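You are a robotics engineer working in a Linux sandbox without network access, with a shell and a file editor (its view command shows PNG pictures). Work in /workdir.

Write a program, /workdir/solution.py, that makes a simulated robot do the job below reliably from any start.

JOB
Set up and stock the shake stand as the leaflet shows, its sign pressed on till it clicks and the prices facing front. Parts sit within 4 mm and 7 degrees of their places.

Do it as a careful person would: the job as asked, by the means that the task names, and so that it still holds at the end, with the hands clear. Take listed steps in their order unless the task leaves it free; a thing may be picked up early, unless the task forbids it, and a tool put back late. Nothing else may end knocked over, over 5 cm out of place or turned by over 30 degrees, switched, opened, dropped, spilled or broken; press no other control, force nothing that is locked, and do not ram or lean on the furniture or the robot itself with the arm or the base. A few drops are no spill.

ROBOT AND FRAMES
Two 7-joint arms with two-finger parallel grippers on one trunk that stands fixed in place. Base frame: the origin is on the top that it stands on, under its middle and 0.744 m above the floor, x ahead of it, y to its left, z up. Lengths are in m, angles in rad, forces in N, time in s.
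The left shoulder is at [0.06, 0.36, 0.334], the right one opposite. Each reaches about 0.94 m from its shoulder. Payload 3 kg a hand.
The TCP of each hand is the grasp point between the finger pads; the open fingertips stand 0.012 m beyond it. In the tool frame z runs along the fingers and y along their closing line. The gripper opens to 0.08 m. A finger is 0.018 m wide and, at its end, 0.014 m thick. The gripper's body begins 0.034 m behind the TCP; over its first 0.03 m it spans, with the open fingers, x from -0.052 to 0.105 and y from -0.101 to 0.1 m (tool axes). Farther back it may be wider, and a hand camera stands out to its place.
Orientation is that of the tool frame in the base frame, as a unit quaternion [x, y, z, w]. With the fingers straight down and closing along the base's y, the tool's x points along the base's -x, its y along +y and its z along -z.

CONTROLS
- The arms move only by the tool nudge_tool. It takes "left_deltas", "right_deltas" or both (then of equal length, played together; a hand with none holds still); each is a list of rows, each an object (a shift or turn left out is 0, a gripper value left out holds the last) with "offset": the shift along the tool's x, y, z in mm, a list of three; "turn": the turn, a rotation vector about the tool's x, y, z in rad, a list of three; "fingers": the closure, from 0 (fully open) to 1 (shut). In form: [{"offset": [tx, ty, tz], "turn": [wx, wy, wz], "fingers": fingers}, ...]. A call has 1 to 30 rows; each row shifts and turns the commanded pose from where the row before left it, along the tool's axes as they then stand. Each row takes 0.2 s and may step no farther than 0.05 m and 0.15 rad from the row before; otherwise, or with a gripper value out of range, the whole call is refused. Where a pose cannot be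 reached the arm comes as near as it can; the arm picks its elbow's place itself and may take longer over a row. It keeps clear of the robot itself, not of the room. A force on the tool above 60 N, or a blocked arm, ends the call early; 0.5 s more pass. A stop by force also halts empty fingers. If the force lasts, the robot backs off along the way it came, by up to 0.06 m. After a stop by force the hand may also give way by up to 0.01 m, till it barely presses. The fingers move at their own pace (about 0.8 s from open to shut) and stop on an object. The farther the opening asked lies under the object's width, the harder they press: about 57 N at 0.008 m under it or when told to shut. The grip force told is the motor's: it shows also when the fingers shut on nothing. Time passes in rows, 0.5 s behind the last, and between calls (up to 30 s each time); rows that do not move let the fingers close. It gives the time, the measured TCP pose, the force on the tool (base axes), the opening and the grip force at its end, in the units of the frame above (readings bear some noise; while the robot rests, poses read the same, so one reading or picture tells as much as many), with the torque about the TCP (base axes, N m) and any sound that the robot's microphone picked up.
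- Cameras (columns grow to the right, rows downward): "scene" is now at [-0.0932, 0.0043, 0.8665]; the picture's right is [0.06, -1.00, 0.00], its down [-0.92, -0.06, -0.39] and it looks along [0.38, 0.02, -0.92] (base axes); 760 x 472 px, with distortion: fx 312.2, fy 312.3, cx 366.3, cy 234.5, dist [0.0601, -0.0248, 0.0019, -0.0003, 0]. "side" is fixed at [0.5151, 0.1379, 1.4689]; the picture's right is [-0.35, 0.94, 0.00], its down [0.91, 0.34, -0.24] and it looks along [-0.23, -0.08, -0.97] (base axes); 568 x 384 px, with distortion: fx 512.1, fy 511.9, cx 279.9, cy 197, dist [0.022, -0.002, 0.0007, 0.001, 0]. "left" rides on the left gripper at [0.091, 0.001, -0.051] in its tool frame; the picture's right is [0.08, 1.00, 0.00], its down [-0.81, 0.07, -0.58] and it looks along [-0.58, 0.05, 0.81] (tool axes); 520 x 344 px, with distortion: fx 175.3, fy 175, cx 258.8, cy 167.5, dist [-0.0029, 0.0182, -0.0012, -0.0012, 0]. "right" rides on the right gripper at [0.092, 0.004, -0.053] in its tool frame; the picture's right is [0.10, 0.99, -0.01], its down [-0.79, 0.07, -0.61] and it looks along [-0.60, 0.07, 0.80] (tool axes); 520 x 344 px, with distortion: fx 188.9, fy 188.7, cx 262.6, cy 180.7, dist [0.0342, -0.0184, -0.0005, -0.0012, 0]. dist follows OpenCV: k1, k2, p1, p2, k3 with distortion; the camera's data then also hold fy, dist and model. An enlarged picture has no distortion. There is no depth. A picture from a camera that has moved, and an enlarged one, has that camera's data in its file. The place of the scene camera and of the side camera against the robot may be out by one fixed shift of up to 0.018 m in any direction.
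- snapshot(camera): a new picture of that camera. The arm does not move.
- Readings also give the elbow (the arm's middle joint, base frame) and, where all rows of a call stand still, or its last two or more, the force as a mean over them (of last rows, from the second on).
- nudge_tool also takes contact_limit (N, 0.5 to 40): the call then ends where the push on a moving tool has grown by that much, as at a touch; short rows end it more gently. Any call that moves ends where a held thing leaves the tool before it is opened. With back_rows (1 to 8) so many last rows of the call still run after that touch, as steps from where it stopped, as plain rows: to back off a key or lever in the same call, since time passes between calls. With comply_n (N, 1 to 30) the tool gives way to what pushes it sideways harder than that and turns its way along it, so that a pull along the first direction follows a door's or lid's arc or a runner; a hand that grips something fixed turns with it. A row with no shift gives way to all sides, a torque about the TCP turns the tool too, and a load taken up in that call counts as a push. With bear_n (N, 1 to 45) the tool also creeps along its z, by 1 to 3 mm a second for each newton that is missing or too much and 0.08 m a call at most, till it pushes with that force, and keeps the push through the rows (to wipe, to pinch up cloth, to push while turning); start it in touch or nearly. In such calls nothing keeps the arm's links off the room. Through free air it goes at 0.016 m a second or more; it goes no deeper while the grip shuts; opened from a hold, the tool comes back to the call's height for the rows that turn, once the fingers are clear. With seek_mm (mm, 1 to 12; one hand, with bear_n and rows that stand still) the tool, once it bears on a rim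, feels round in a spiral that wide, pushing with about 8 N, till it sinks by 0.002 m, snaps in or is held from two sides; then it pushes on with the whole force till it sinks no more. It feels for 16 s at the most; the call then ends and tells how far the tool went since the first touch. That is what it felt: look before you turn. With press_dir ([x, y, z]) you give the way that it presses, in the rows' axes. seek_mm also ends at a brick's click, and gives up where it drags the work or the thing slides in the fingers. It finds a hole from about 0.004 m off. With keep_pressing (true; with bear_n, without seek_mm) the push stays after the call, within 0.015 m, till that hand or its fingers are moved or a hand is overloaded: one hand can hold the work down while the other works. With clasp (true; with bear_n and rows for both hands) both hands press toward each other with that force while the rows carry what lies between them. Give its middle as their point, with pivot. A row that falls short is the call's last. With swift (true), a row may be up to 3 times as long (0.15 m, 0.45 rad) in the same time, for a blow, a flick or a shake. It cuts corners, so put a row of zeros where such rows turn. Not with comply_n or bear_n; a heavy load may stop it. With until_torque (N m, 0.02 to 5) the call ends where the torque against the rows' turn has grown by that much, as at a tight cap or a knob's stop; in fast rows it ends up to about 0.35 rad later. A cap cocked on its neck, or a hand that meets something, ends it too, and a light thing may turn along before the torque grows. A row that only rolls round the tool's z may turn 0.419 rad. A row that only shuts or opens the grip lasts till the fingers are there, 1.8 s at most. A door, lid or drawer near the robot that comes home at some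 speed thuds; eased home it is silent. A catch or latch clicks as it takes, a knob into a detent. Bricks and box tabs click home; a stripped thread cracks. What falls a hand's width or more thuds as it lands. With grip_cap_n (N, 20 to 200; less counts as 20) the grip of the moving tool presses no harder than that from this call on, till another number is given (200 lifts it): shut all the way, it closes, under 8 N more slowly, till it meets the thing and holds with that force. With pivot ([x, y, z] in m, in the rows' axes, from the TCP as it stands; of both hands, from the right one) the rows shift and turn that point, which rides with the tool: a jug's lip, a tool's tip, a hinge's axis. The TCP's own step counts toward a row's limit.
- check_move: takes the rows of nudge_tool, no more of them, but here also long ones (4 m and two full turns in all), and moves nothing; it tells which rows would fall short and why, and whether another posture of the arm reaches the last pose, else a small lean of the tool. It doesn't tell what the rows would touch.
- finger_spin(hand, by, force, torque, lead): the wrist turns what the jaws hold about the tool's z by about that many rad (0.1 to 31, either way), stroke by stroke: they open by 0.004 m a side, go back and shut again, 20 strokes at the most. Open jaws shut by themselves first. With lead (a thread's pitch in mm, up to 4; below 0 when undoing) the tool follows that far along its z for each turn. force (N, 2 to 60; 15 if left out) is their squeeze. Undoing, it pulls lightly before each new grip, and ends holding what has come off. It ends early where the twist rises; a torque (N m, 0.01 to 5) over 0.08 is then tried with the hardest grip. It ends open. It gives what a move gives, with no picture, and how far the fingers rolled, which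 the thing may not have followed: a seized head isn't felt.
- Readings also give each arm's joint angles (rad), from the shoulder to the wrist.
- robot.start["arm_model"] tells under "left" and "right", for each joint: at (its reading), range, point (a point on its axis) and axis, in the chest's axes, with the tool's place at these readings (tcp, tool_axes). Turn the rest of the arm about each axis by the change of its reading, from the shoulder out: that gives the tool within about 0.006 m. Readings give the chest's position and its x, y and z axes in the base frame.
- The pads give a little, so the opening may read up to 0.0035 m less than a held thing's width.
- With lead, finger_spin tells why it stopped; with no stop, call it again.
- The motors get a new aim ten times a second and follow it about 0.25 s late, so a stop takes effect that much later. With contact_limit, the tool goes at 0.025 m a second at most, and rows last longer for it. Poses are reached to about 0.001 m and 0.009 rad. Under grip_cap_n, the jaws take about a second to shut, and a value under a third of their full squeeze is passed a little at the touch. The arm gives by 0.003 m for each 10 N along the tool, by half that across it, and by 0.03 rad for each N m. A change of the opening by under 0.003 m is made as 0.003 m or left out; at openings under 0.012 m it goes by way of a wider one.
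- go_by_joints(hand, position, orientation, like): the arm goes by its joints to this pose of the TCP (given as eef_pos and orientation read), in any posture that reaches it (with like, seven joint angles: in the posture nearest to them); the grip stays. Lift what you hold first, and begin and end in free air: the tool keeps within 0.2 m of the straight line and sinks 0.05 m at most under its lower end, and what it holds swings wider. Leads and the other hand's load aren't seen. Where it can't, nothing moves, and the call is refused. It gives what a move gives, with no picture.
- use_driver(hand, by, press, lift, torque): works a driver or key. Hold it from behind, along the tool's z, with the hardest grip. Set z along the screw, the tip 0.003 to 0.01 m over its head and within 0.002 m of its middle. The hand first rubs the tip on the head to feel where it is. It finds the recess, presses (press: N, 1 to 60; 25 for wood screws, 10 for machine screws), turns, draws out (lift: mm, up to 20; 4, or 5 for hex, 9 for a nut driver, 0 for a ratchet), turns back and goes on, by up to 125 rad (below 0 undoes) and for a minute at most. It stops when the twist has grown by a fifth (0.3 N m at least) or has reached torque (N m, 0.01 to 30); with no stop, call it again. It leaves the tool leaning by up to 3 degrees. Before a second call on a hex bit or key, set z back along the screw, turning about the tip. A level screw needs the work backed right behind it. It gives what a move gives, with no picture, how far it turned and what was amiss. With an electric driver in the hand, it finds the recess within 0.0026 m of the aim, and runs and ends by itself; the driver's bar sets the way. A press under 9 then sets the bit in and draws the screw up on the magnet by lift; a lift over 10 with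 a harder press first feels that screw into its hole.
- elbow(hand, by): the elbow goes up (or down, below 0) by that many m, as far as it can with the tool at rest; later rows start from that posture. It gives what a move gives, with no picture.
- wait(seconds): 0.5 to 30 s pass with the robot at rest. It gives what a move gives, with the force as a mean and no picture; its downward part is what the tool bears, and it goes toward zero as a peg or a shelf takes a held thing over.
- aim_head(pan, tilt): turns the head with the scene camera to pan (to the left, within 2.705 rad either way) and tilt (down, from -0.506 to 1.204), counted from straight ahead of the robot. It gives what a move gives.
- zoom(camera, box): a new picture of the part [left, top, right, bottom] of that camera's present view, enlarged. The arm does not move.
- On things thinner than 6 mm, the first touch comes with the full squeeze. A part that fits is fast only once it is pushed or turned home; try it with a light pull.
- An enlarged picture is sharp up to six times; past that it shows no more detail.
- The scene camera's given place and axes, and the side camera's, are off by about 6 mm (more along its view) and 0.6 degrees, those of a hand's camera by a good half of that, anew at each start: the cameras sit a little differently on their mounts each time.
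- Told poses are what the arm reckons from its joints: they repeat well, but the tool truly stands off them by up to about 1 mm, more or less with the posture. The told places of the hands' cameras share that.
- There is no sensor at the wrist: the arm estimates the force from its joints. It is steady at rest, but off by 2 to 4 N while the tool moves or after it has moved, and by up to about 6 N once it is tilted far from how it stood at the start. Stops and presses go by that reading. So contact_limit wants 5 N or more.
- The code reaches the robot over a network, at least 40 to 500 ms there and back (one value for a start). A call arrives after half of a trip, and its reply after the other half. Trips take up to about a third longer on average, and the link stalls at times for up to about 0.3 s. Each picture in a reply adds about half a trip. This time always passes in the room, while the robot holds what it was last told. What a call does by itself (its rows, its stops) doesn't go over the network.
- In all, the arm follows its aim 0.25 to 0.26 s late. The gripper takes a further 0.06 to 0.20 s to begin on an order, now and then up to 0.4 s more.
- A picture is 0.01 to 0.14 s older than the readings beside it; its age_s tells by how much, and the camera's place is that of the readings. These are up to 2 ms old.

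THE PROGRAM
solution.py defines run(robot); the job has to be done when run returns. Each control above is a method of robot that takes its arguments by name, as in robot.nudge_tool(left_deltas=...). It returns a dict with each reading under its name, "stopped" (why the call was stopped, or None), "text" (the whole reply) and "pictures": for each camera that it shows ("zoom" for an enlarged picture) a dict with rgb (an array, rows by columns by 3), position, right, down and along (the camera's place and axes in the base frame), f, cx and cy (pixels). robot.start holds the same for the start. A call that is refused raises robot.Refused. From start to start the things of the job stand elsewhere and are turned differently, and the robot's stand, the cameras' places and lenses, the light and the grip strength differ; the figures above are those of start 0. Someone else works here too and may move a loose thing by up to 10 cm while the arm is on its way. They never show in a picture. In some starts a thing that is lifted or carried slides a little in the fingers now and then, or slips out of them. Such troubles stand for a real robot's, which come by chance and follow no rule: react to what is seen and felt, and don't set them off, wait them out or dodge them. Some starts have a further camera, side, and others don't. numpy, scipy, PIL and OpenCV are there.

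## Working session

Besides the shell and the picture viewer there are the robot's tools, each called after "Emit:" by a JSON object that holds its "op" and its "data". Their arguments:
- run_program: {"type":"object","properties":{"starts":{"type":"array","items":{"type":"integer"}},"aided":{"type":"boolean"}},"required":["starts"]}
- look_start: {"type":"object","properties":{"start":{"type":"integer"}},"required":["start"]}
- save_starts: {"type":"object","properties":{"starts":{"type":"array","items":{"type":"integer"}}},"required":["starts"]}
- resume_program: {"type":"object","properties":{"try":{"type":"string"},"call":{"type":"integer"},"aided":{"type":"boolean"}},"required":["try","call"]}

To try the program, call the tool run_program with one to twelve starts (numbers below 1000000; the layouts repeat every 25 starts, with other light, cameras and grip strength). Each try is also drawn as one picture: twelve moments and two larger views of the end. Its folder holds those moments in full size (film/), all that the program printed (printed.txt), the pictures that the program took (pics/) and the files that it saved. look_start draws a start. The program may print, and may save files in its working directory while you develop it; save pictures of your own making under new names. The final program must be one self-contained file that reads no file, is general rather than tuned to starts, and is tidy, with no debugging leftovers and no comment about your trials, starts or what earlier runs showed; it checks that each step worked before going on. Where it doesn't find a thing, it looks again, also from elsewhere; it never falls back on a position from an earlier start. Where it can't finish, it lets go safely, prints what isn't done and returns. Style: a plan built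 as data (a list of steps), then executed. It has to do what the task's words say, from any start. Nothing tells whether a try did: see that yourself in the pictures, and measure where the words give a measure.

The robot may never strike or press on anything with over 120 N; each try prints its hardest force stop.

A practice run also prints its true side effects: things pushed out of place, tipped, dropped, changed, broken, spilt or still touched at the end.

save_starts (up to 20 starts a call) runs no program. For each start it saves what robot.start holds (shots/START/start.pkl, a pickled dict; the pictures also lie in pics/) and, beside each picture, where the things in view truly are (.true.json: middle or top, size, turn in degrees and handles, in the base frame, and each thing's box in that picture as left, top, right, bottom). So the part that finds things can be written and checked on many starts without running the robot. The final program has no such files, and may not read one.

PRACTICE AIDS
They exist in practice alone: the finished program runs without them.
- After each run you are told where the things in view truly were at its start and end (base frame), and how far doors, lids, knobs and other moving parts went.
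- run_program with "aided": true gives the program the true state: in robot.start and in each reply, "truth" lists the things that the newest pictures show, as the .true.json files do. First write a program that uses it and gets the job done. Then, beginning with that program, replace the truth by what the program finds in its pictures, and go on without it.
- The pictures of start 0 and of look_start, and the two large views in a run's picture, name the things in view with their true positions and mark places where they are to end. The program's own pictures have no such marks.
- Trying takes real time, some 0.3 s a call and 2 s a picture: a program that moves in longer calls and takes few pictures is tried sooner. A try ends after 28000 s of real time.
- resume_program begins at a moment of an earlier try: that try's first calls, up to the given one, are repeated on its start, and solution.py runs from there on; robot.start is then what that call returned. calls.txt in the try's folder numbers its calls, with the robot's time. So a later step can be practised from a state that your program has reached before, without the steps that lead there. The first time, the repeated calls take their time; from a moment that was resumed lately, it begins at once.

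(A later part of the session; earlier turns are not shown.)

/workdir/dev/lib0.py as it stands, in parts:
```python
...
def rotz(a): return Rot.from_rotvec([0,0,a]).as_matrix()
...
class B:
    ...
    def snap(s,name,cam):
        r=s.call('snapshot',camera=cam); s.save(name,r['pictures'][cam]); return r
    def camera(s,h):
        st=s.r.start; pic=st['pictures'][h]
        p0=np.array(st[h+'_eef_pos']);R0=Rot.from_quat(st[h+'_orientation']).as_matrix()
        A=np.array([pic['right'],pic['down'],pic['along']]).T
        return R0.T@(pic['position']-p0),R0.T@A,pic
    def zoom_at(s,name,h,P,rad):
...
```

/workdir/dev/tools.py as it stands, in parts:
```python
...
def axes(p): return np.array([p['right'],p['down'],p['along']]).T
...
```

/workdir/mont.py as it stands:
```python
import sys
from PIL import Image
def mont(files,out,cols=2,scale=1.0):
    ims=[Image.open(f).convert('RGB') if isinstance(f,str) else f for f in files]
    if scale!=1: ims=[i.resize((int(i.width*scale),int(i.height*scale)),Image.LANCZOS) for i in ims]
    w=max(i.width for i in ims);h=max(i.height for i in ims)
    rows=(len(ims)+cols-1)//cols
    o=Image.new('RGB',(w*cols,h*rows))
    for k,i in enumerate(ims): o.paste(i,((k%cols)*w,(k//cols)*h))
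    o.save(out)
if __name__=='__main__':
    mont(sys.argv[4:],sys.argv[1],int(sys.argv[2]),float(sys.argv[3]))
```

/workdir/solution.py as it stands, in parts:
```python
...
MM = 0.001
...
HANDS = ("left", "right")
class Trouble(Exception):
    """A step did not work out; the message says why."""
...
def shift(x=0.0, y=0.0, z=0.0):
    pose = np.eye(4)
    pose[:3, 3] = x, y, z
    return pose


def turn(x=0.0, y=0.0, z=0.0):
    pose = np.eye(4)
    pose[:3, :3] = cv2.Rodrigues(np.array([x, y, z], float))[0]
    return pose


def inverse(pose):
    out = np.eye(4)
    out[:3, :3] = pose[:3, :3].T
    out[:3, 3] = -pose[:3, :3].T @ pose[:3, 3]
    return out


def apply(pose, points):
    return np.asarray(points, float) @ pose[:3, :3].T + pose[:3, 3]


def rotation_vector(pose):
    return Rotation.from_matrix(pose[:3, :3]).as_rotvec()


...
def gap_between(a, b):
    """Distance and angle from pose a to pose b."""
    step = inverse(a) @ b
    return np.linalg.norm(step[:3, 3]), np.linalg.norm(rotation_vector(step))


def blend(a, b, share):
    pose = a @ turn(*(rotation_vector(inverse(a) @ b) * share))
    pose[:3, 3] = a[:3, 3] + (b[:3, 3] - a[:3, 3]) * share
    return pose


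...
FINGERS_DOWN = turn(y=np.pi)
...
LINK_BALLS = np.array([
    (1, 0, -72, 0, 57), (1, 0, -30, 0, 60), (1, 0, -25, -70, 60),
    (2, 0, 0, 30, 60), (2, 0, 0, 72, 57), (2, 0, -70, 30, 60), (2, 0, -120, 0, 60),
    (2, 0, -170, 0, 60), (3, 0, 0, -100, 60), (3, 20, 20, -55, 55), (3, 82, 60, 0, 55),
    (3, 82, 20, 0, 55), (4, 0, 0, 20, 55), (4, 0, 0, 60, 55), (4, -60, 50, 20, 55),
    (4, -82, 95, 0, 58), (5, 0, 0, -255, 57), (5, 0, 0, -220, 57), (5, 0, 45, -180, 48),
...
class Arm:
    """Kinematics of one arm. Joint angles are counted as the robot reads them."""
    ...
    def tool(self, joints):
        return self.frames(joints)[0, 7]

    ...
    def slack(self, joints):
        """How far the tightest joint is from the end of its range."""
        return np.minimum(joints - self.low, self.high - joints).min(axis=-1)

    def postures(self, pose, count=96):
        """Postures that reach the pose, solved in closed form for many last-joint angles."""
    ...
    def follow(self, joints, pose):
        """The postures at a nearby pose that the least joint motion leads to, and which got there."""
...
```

View /workdir/v/a.png

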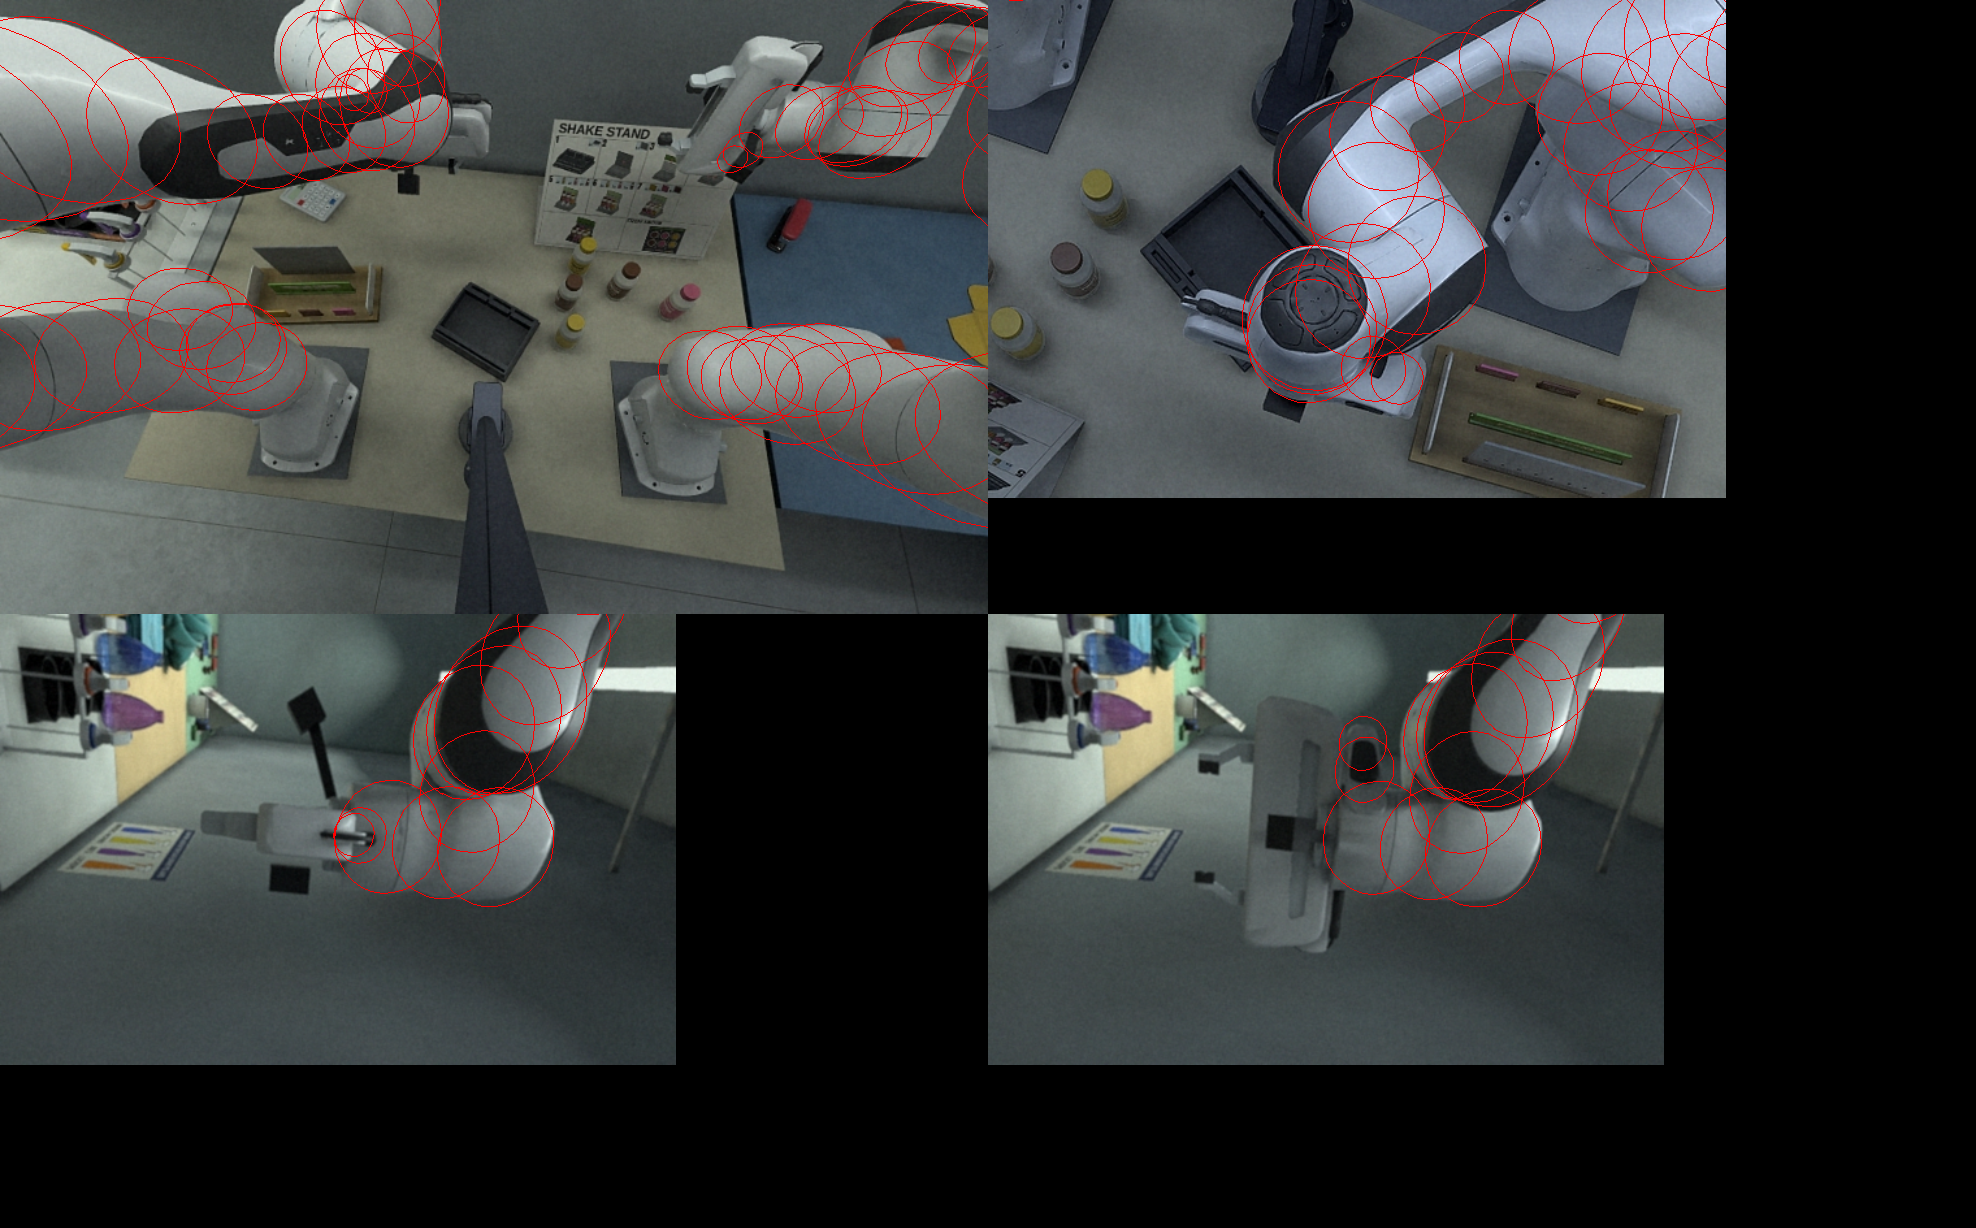

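```bash
cd /workdir; cat > src/30_solids.py <<'E'


# ---------------------------------------------------------------------------
# Solids, and the shapes of the robot's body and hands
# ---------------------------------------------------------------------------

@dataclass
class Solid:
    """A box, or a cylinder about its z axis, given by its middle and half sizes."""
    pose: np.ndarray
    half: np.ndarray
    round: bool = False

    def placed(self, pose, scale=1.0):
        own = self.pose.copy()
        own[:3, 3] *= scale
        return Solid(pose @ own, self.half * scale, self.round)

    def grown(self, margin):
        return Solid(self.pose, self.half + margin, self.round)

    def points(self, spacing=0.025):
        """Points spread over the solid."""
        xs, ys, zs = (np.linspace(-h, h, int(2 * h / spacing) + 2) for h in self.half)
        if self.round:
            ring = np.linspace(0, 2 * np.pi, 10, endpoint=False)
            grid = [(self.half[0] * np.cos(a), self.half[0] * np.sin(a), z) for a in ring for z in zs]
        else:
            grid = list(itertools.product(xs, ys, zs))
        return apply(self.pose, grid)


def box(xs, ys, zs):
    """A box from its spans in mm."""
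    spans = np.array([xs, ys, zs], float) * MM
    return Solid(shift(*spans.mean(axis=1)), np.ptp(spans, axis=1) / 2)


def drum(radius, zs, x=0, y=0):
    """An upright cylinder from its measures in mm."""
    solid = box((x - radius, x + radius), (y - radius, y + radius), zs)
    solid.round = True
    return solid


class Obstacles:
    """Many solids, stacked for fast queries."""

    def __init__(self, solids):
        self.axes = np.array([s.pose[:3, :3] for s in solids], np.float32).reshape(-1, 3, 3)
        self.offsets = np.array([s.pose[:3, 3] @ s.pose[:3, :3] for s in solids], np.float32).reshape(-1, 3)
        self.half = np.array([s.half for s in solids], np.float32).reshape(-1, 3)
        self.round = np.array([s.round for s in solids], bool)

    def local(self, points):
        flat = np.asarray(points, np.float32).reshape(-1, 3)
        return [flat @ self.axes[:, :, k].T - self.offsets[:, k] for k in range(3)]

    def distance(self, points):
        """Signed distance from each point to the nearest solid."""
        x, y, z = self.local(points)
        x[:, self.round] = np.hypot(x[:, self.round], y[:, self.round])
        y[:, self.round] = 0
        x, y, z = (np.abs(v) - self.half[:, k] for k, v in enumerate((x, y, z)))
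        outside = np.sqrt(sum(np.maximum(v, 0) ** 2 for v in (x, y, z)))
        inside = np.minimum(np.maximum(np.maximum(x, y), z), 0)
        return (outside + inside).min(axis=1, initial=9.0).reshape(np.shape(points)[:-1])

    def hide(self, eye, points, depth=0.0):
        """Which points the solids, taken smaller by depth all round, hide from the eye."""
        ends, origin = self.local(points), self.local(eye)
        ways = [end - o for end, o in zip(ends, origin)]
        half = self.half - depth
        enter, leave = np.zeros_like(ways[0]), np.ones_like(ways[0])
        for k in range(3):
            way = np.where(np.abs(ways[k]) < 1e-9, 1e-9, ways[k])
            a, b = (-half[:, k] - origin[k]) / way, (half[:, k] - origin[k]) / way
            enter, leave = np.maximum(enter, np.minimum(a, b)), np.minimum(leave, np.maximum(a, b))
        square = np.maximum(ways[0] ** 2 + ways[1] ** 2, 1e-12)
        nearest = -(origin[0] * ways[0] + origin[1] * ways[1]) / square
        spread = nearest ** 2 - (origin[0] ** 2 + origin[1] ** 2 - half[:, 0] ** 2) / square
        spread = np.sqrt(np.maximum(spread, 0))
        enter = np.where(self.round, np.maximum(enter, nearest - spread), enter)
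        leave = np.where(self.round, np.minimum(leave, nearest + spread), leave)
        return (leave > enter).any(axis=1)


def ball_grid(xs, ys, zs, radius):
    return [(x, y, z, radius) for x in xs for y in ys for z in zs]


# Balls (x, y, z, radius) in the tool frame: the gripper's body, the block on it and its camera.
HAND_BALLS = MM * np.array(
    ball_grid([0], np.linspace(-83, 83, 9), [-53, -71, -90], 20)
    + ball_grid([-14, 14], np.linspace(-96, 96, 13), [-39], 5)
    + ball_grid([-48], [-12, 0, 12], [-49, -63, -77], 5) + ball_grid([-34], [-9, 9], [-52], 7)
    + [(92, 0, -66, 22), (66, 0, -78, 10), (45, 0, -86, 12)], float)

HAND_SOLIDS = [box((-20, 20), (-102, 102), (-106, -34)), box((-52, -28), (-16, 16), (-81, -45))]
CAMERA_SOLIDS = [box((74, 110), (-18, 18), (-84, -48)), box((20, 80), (-7, 7), (-98, -66))]


def finger_balls(opening):
    finger = np.array(ball_grid([-7, 0, 7], [2, 12], [10, 3, -4], 2)
                      + ball_grid([-5, 5], [17], [-14], 5) + ball_grid([-4, 4], [19], [-27], 7), float) * MM
    finger[:, 1] += opening / 2
    return np.concatenate([finger, finger * [1, -1, 1, 1]])


def finger_solids(opening):
    gap = opening / 2 / MM
    return [box(xs, (side * (gap + near), side * (gap + far)), zs) for side in (-1, 1)
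            for xs, near, far, zs in (((-9, 9), 0, 15, (-6, 12)), ((-10, 10), 8, 21, (-14, -6)),
                                      ((-11, 11), 12, 27, (-34, -14)))]


def trunk_solids(arms):
    """The head's pole and the feet of the arms."""
    lean = shift(-0.02, 0, 0.16) @ turn(y=-0.2)
    solids = [drum(50, (0, 60), x=-5), box((-90, 52), (-25, 25), (0, 190)), drum(25, (0, 800)).placed(lean)]
    for arm in arms:
        foot = shift(*arm.shoulder[:2])
        solids += [s.placed(foot) for s in (drum(75, (0, 45)), drum(60, (0, 260)),
                                            box((-155, -10), (-95, 95), (0, 45)),
                                            box((-140, 0), (-65, 65), (0, 140)))]
    return solids
E
cat > src/60_motion.py <<'E'


# ---------------------------------------------------------------------------
# Free space and paths
# ---------------------------------------------------------------------------

SELF_GAP = 0.012
LINK_GAP = 0.012
TRAVEL_GAP = 0.022
JOINT_SLACK = 0.04
JOINT_WEIGHT = np.array([1.0, 1.0, 0.8, 0.8, 0.5, 0.5, 0.25])
LINK_RADII = LINK_BALLS[:, 4] * MM


def ball_gaps(points_a, radii_a, points_b, radii_b):
    """Least gap between two sets of balls, for each posture."""
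    square = ((points_a ** 2).sum(-1)[..., :, None] + (points_b ** 2).sum(-1)[..., None, :]
              - 2 * points_a @ np.swapaxes(points_b, -1, -2))
    return (np.sqrt(np.maximum(square, 0)) - radii_a[:, None] - radii_b).min(axis=(-1, -2))


def carried_points(tools, points):
    return points @ np.swapaxes(tools[:, :3, :3], 1, 2) + tools[:, None, :3, 3]


class Space:
    """The room that one arm has, with a given opening and load, among given solids."""

    def __init__(self, rig, hand, solids, opening, load=(), other_joints=None):
        self.arm = rig.arms[hand]
        self.things, self.trunk = Obstacles(solids), rig.trunk
        load_balls = [np.pad(solid.points(), ((0, 0), (0, 1))) for solid in load]
        balls = np.concatenate([HAND_BALLS, finger_balls(opening), *load_balls])
        self.points, self.radii = balls[:, :3], balls[:, 3]
        other = other_hand(hand)
        frames = rig.arms[other].frames(rig.joints(other) if other_joints is None else other_joints)
        other_balls = np.concatenate([HAND_BALLS[HAND_BALLS[:, 3] > 0.015], [[0, 0, -0.03, 0.06]]])
        self.other_points = np.concatenate([Arm.balls(frames)[0], apply(frames[0, 7], other_balls[:, :3])])
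        self.other_radii = np.concatenate([LINK_RADII, other_balls[:, 3]])

    def hand_gap(self, poses):
        """Gap from the hand and its load to the things, for each tool pose."""
        points = carried_points(np.reshape(poses, (-1, 4, 4)), self.points)
        return (self.things.distance(points) - self.radii).min(axis=1)

    def hand_trunk_gap(self, poses):
        points = carried_points(np.reshape(poses, (-1, 4, 4)), self.points)
        return (self.trunk.distance(points) - self.radii).min(axis=1)

    def link_gaps(self, frames):
        """Gaps from the links to the things, and from the arm to the rest of the robot."""
        links, hand = Arm.balls(frames), carried_points(frames[:, 7], self.points)
        number = LINK_BALLS[:, 0]
        moving, wrist, shoulder = number >= 3, number >= 6, number <= 2
        far_from_hand = (number <= 4) | ((number == 5) & (LINK_BALLS[:, 3] < -100))
        to_things = (self.things.distance(links[:, moving]) - LINK_RADII[moving]).min(axis=1)
        to_robot = np.minimum.reduce([
            (self.trunk.distance(links[:, moving]) - LINK_RADII[moving]).min(axis=1),
            ball_gaps(links[:, wrist], LINK_RADII[wrist], links[:, shoulder], LINK_RADII[shoulder]),
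            ball_gaps(hand, self.radii, links[:, far_from_hand], LINK_RADII[far_from_hand]),
            ball_gaps(links, LINK_RADII, self.other_points, self.other_radii) - 0.015,
            ball_gaps(hand, self.radii, self.other_points, self.other_radii) - 0.015])
        return to_things, to_robot

    def travel_room(self, joints):
        """How much more room each posture has than free travel needs."""
        frames = self.arm.frames(joints)
        to_things, to_robot = self.link_gaps(frames)
        return np.minimum(np.minimum(to_things, self.hand_gap(frames[:, 7])) - TRAVEL_GAP,
                          np.minimum(to_robot, self.hand_trunk_gap(frames[:, 7])) - SELF_GAP)

    def best_posture(self, poses, near=None, travel=True):
        """The best way through a chain of close poses: its cost, and its posture at the last."""
        if self.hand_trunk_gap(poses).min() < SELF_GAP:
            return np.inf, None
        joints = self.arm.postures(poses[0])
        joints = joints[self.arm.slack(joints) > JOINT_SLACK]
        joints = joints[np.unique(np.round(joints / 0.2), axis=0, return_index=True)[1]]
        strain = np.zeros(len(joints))
        for pose in poses:
            if len(joints):
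                joints, reached = self.arm.follow(joints, pose)
                strain = np.maximum(strain, self.strain(joints))
                keep = reached & np.isfinite(strain)
                joints, strain = joints[keep], strain[keep]
        if travel and len(joints):
            keep = self.travel_room(joints) > -0.006
            joints, strain = joints[keep], strain[keep]
        if not len(joints):
            return np.inf, None
        cost = strain + 0.25 * joints[:, 2] ** 2 + 0.1 * joints[:, 0] ** 2 + 0.06 * joints[:, 4] ** 2
        if near is not None:
            cost = cost + 0.25 * np.linalg.norm((joints - near) * JOINT_WEIGHT, axis=1)
        return cost.min(), joints[np.argmin(cost)]

    def strain(self, joints):
        """A cost that grows as a posture nears an obstacle, a joint's end or a stretched arm."""
        to_things, to_robot = self.link_gaps(self.arm.frames(joints))
        spare = np.array([(to_things - LINK_GAP) / 0.025, (to_robot - SELF_GAP) / 0.02,
                          (self.arm.slack(joints) - JOINT_SLACK) / 0.15, (joints[:, 3] - 0.75) / 0.4])
        return np.where(spare.min(axis=0) < 0, np.inf, 1.5 * (np.maximum(1 - spare, 0) ** 2).sum(axis=0))

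    def passes(self, a, b, need):
        count = int(np.abs((b - a) * JOINT_WEIGHT).sum() / 0.05) + 2
        samples = np.linspace(a, b, count)
        return all(self.travel_room(part).min() >= need for part in (samples[::6], samples))

    def path(self, start, goal):
        """Postures that lead from start to goal by straight joint moves, or None."""
        need = min(0.0, self.travel_room(np.array([start, goal])).min() - 0.002)
        if self.passes(start, goal, need):
            return [start, goal]
        trees = [self.raised(end, need) for end in (start, goal)]
        pairs = itertools.product(range(len(trees[0])), range(len(trees[1])))
        for i, j in sorted(pairs, key=sum):
            if self.passes(trees[0][i][-1], trees[1][j][-1], need):
                return self.shortened(trees[0][i] + trees[1][j][::-1], need)
        chance = np.random.default_rng(0)
        for attempt in range(600):
            centre = start + (goal - start) * chance.random()
            aim = centre + chance.normal(size=7) * (0.4 + attempt / 300)
            aim = np.clip(aim, self.arm.low + 0.15, self.arm.high - 0.15)
            if self.travel_room(aim)[0] < 0.01:
                continue
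            grown = [self.grow(tree, aim, need) for tree in trees]
            if all(grown):
                return self.shortened(trees[0][-1] + trees[1][-1][-2::-1], need)
        return None

    def raised(self, joints, need):
        """Routes that lift the tool straight up from a posture."""
        routes = [[joints]]
        for _ in range(4):
            last = routes[-1][-1]
            (higher,), (reached,) = self.arm.follow(last, shift(z=0.06) @ self.arm.tool(last))
            if not reached or self.arm.slack(higher) < JOINT_SLACK or not self.passes(last, higher, need):
                break
            routes.append(routes[-1] + [higher])
        return routes

    def grow(self, routes, aim, need):
        """Extends the nearest route toward the aim; tells whether it got there."""
        route = min(routes, key=lambda r: np.linalg.norm((r[-1] - aim) * JOINT_WEIGHT))
        for share in (1.0, 0.5, 0.2):
            end = route[-1] + (aim - route[-1]) * share
            if self.passes(route[-1], end, need):
                routes.append(route + [end])
                return share == 1.0
        return False

    def shortened(self, route, need):
        short, at = [route[0]], 0
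        while at < len(route) - 1:
            at = next(k for k in range(len(route) - 1, at, -1)
                      if k == at + 1 or self.passes(route[at], route[k], need))
            short.append(route[at])
        return short


def other_hand(hand):
    return HANDS[1 - HANDS.index(hand)]
E
cat > src/50_rig.py <<'E'


# ---------------------------------------------------------------------------
# The robot's controls
# ---------------------------------------------------------------------------

FULL_OPENING = 0.08


class Rig:
    """Calls the robot and keeps its latest readings."""

    def __init__(self, robot):
        self.robot = robot
        self.readings = robot.start
        self.arms = {hand: Arm(hand, robot.start) for hand in HANDS}
        self.trunk = Obstacles(trunk_solids(self.arms.values()))
        self.aims = {hand: self.pose(hand) for hand in HANDS}

    def call(self, control, **arguments):
        try:
            reply = getattr(self.robot, control)(**arguments)
        except self.robot.Refused as refusal:
            raise Trouble(f"{control} was refused: {refusal}") from refusal
        if "left_eef_pos" in reply:
            self.readings = reply
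        return reply

    def pose(self, hand):
        pose = shift(*self.readings[f"{hand}_eef_pos"])
        pose[:3, :3] = Rotation.from_quat(self.readings[f"{hand}_orientation"]).as_matrix()
        return pose

    def joints(self, hand):
        return np.array(self.readings[f"{hand}_joint angles"])

    def opening(self, hand):
        return self.readings[f"{hand}_opening"]

    def force(self, hand):
        return np.array(self.readings[f"{hand}_contact_force"])

    @staticmethod
    def rows(start, poses, speed):
        """Rows that lead through the poses at about that speed."""
        rows = []
        for pose in poses:
            distance, angle = gap_between(start, pose)
            count = int(max(distance / (0.2 * speed), angle / 0.12)) + 1
            stages = [blend(start, pose, k / count) for k in range(count + 1)]
            for a, b in zip(stages, stages[1:]):
                step = inverse(a) @ b
                rows.append({"offset": (step[:3, 3] / MM).tolist(), "turn": rotation_vector(step).tolist()})
            start = pose
        return rows

    def nudge(self, hand, rows, **options):
        return self.call("nudge_tool", **{f"{hand}_deltas": rows}, **options)

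    def glide(self, hand, *poses, speed=0.1, **options):
        """Moves the tool straight through the poses; tells whether nothing stopped it."""
        rows = self.rows(self.aims[hand], poses, speed) + [{}]
        for first in range(0, len(rows), 30):
            if self.nudge(hand, rows[first:first + 30], **options)["stopped"]:
                self.aims[hand] = self.pose(hand)
                return False
        return self.arrived(hand, poses[-1])

    def arrived(self, hand, aim):
        distance, angle = gap_between(self.pose(hand), aim)
        there = distance < 0.004 and angle < 0.03
        self.aims[hand] = aim if there else self.pose(hand)
        return there

    def swing(self, hand, route):
        """Moves by the joints along a route, in legs that keep the tool near a straight line."""
        arm = self.arms[hand]
        for start, goal in zip(route, route[1:]):
            track = arm.frames(np.linspace(start, goal, 13))[:, 7, :3, 3]
            bulge = np.linalg.norm(track - np.linspace(track[0], track[-1], 13), axis=1).max()
            if bulge > 0.15 or track[:, 2].min() < track[[0, -1], 2].min() - 0.035:
                self.swing(hand, [start, (start + goal) / 2, goal])
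                continue
            pose = arm.tool(goal)
            reply = self.call("go_by_joints", hand=hand, position=pose[:3, 3].tolist(), like=goal.tolist(),
                              orientation=Rotation.from_matrix(pose[:3, :3]).as_quat().tolist())
            if not self.arrived(hand, pose) and reply["stopped"]:
                raise Trouble(f"the {hand} arm was stopped: {reply['stopped']}")

    def set_opening(self, hand, opening, **options):
        closure = float(np.clip(1 - opening / FULL_OPENING, 0, 1))
        self.nudge(hand, [{"fingers": closure}, {}], **options)
E
cat > dev/e4.py <<'E'
def true_solids(truth):
    out=[]
    for t in truth:
        if 'size' in t: out.append(Solid(shift(*t['centre'])@turn(z=np.radians(t['yaw'])),np.array(t['size'])/2))
    L=[t for t in truth if 'leaflet' in t['name']][0]
    return out+[box((-500,1000),(-1500,1500),(-100,0)),box((L['centre'][0]*1000+110,1500),(-1500,1500),(-100,2000))]
def run(robot):
    rig=Rig(robot); b=B(robot); log=open('log.txt','w')
    truth=robot.start['truth'];solids=true_solids(truth)
    def travel(h,q):
        sp=Space(rig,h,solids,0.08);r=sp.path(rig.joints(h),q);rig.swing(h,r);b.last=rig.readings
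    def look(h,P,az,el,dist):
        sp=Space(rig,h,solids,0.08);c,A,_=b.camera(h)
        best=(np.inf,None)
        for roll in np.linspace(0,6.28,12,endpoint=False):
            T=shift(*P)@turn(z=az)@turn(y=np.pi/2-el)@shift(z=dist)@FINGERS_DOWN@turn(z=roll)@turn(y=0.35)@shift(*-c)
            if sp.hand_gap(T)[0]<0.025: continue
            best=min(best,sp.best_posture([T],rig.joints(h)),key=lambda x:x[0])
        print('look',h,az,el,best,file=log,flush=True)
        if best[1] is None: return False
        try: travel(h,best[1])
        except Trouble as e: print(e,file=log); return False
        b.call('wait',seconds=0.5)
        return True
    park=np.array([-0.9,-0.5,0,2.2,0,1.4,0])
    travel('left',park);travel('right',park);b.snap('park','scene')
    t=[t for t in truth if t['name']=='stand base'][0];P=np.array(t['centre']);yaw=np.radians(t['yaw'])
    for k,(az,el) in enumerate([(0,88),(0,45),(90,45),(180,45),(270,45),(45,55),(135,55),(225,55),(315,55),(0,25),(90,25)]):
        if look('right',P,yaw+np.radians(az),np.radians(el),0.26):
            b.zoom_at('base%d'%k,'right',P,0.1)
    for k,(Q,az,el,d) in enumerate([([0,0,0.2],-1.0,0.3,0.3),([0,0,0.2],0,0.3,0.35),([0.06,0.36,0.1],-1.2,0.3,0.35)]):
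        if look('right',Q,az,el,d): b.snap('pole%d'%k,'right')
    travel('right',park)
    t=[t for t in truth if t['name']=='header sign'][0];P=np.array(t['centre']);yaw=np.radians(t['yaw'])
    for k,(az,el) in enumerate([(0,88),(0,45),(90,45),(180,45),(270,55),(45,45),(135,45),(225,50),(315,50),(180,25),(90,25)]):
        if look('left',P,yaw+np.radians(az),np.radians(el),0.3):
            b.zoom_at('rack%d'%k,'left',P+[0,0,0.02],0.14)
            b.zoom_at('rack%d_a'%k,'left',P+rotz(yaw)@[0.08,0.02,0],0.06)
            b.zoom_at('rack%d_b'%k,'left',P+rotz(yaw)@[-0.08,0.02,0],0.06)
    for k,(Q,az,el,d) in enumerate([([0.63,-0.555,0.14],1.8,0.2,0.6),([0.74,0.0,0.0],2.0,0.6,0.4)]):
        if look('left',Q,az,el,d): b.snap('wall%d'%k,'left')
E
cat src/*.py dev/lib0.py dev/e4.py > solution.py
```

```text
(no output)
```

Emit:
{"op": "run_program", "data": {"starts": [5], "aided": true}}

```text
start 5: the program ran to its end; ended at 161 s after 120 calls; force stops 0; side effects: none; picture: runs/007_start5/film.png
truly, at the start (base frame, m): stand base middle [0.392, -0.178, 0.02], turned 106.0 degrees; punched back panel middle [0.503, 0.143, 0.073], turned -70.0 degrees; lane divider middle [0.416, 0.244, 0.03], turned 110.0 degrees; lane divider middle [0.502, 0.01, 0.03], turned 110.0 degrees; price ticket middle [0.411, 0.109, 0.023], turned 110.0 degrees; shake bottle middle [0.248, -0.358, 0.055], turned 93.0 degrees; shake bottle middle [0.172, -0.616, 0.055], turned -103.0 degrees; price ticket middle [0.435, 0.044, 0.023], turned 110.0 degrees; shake bottle middle [0.293, -0.434, 0.055], turned -85.0 degrees; shake bottle middle [0.347, -0.507, 0.055], turned 24.0 degrees; price ticket middle [0.387, 0.174, 0.023], turned 110.0 degrees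; shake bottle middle [0.378, -0.662, 0.055], turned 5.0 degrees; shake bottle middle [0.421, -0.383, 0.055], turned 109.0 degrees; header sign middle [0.463, 0.129, 0.03], turned 110.0 degrees; stand leaflet middle [0.63, -0.555, 0.14], turned -90.0 degrees; slotted block middle [0.459, 0.127, 0.006], turned -70.0 degrees
truly, at the end (base frame, m): stand base middle [0.392, -0.178, 0.02], turned 106.0 degrees; punched back panel middle [0.503, 0.143, 0.073], turned -70.0 degrees; lane divider middle [0.416, 0.244, 0.03], turned 110.0 degrees; lane divider middle [0.502, 0.01, 0.03], turned 110.0 degrees; price ticket middle [0.411, 0.109, 0.023], turned 110.0 degrees; shake bottle middle [0.248, -0.358, 0.055], turned 93.0 degrees; shake bottle middle [0.172, -0.616, 0.055], turned -103.0 degrees; price ticket middle [0.435, 0.044, 0.023], turned 110.0 degrees; shake bottle middle [0.293, -0.434, 0.055], turned -85.0 degrees; shake bottle middle [0.347, -0.507, 0.055], turned 24.0 degrees; price ticket middle [0.387, 0.174, 0.023], turned 110.0 degrees; shake bottle middle [0.378, -0.662, 0.055], turned 5.0 degrees; shake bottle middle [0.421, -0.383, 0.055], turned 109.0 degrees; header sign middle [0.463, 0.129, 0.03], turned 110.0 degrees; calculator middle [0.629, 0.312, 0.008], turned -61.0 degrees; slotted block middle [0.459, 0.127, 0.006], turned -70.0 degrees
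truly, parts that move: purple trigger turns from 0 (shut) to 20 (open) degrees: -0 at the start, -0 to -0 on the way, -0 at the end; yellow trigger turns from 0 (shut) to 20 (open) degrees: -0 at the start, -0 to -0 on the way, -0 at the end
```

```bash
cd /workdir; cd $(ls -d runs/* | tail -1); pwd; grep -v '^  ' log.txt | cut -c1-110 | grep -v float;  python3 ../../mont.py ../../v/a.png 3 1 park.png pole?.png wall?.png;  python3 ../../mont.py ../../v/b.png 3 1.2 rack{0,2,5,7,9}{,_a,_b}.png
```

```text
/workdir/runs/007_start5
```

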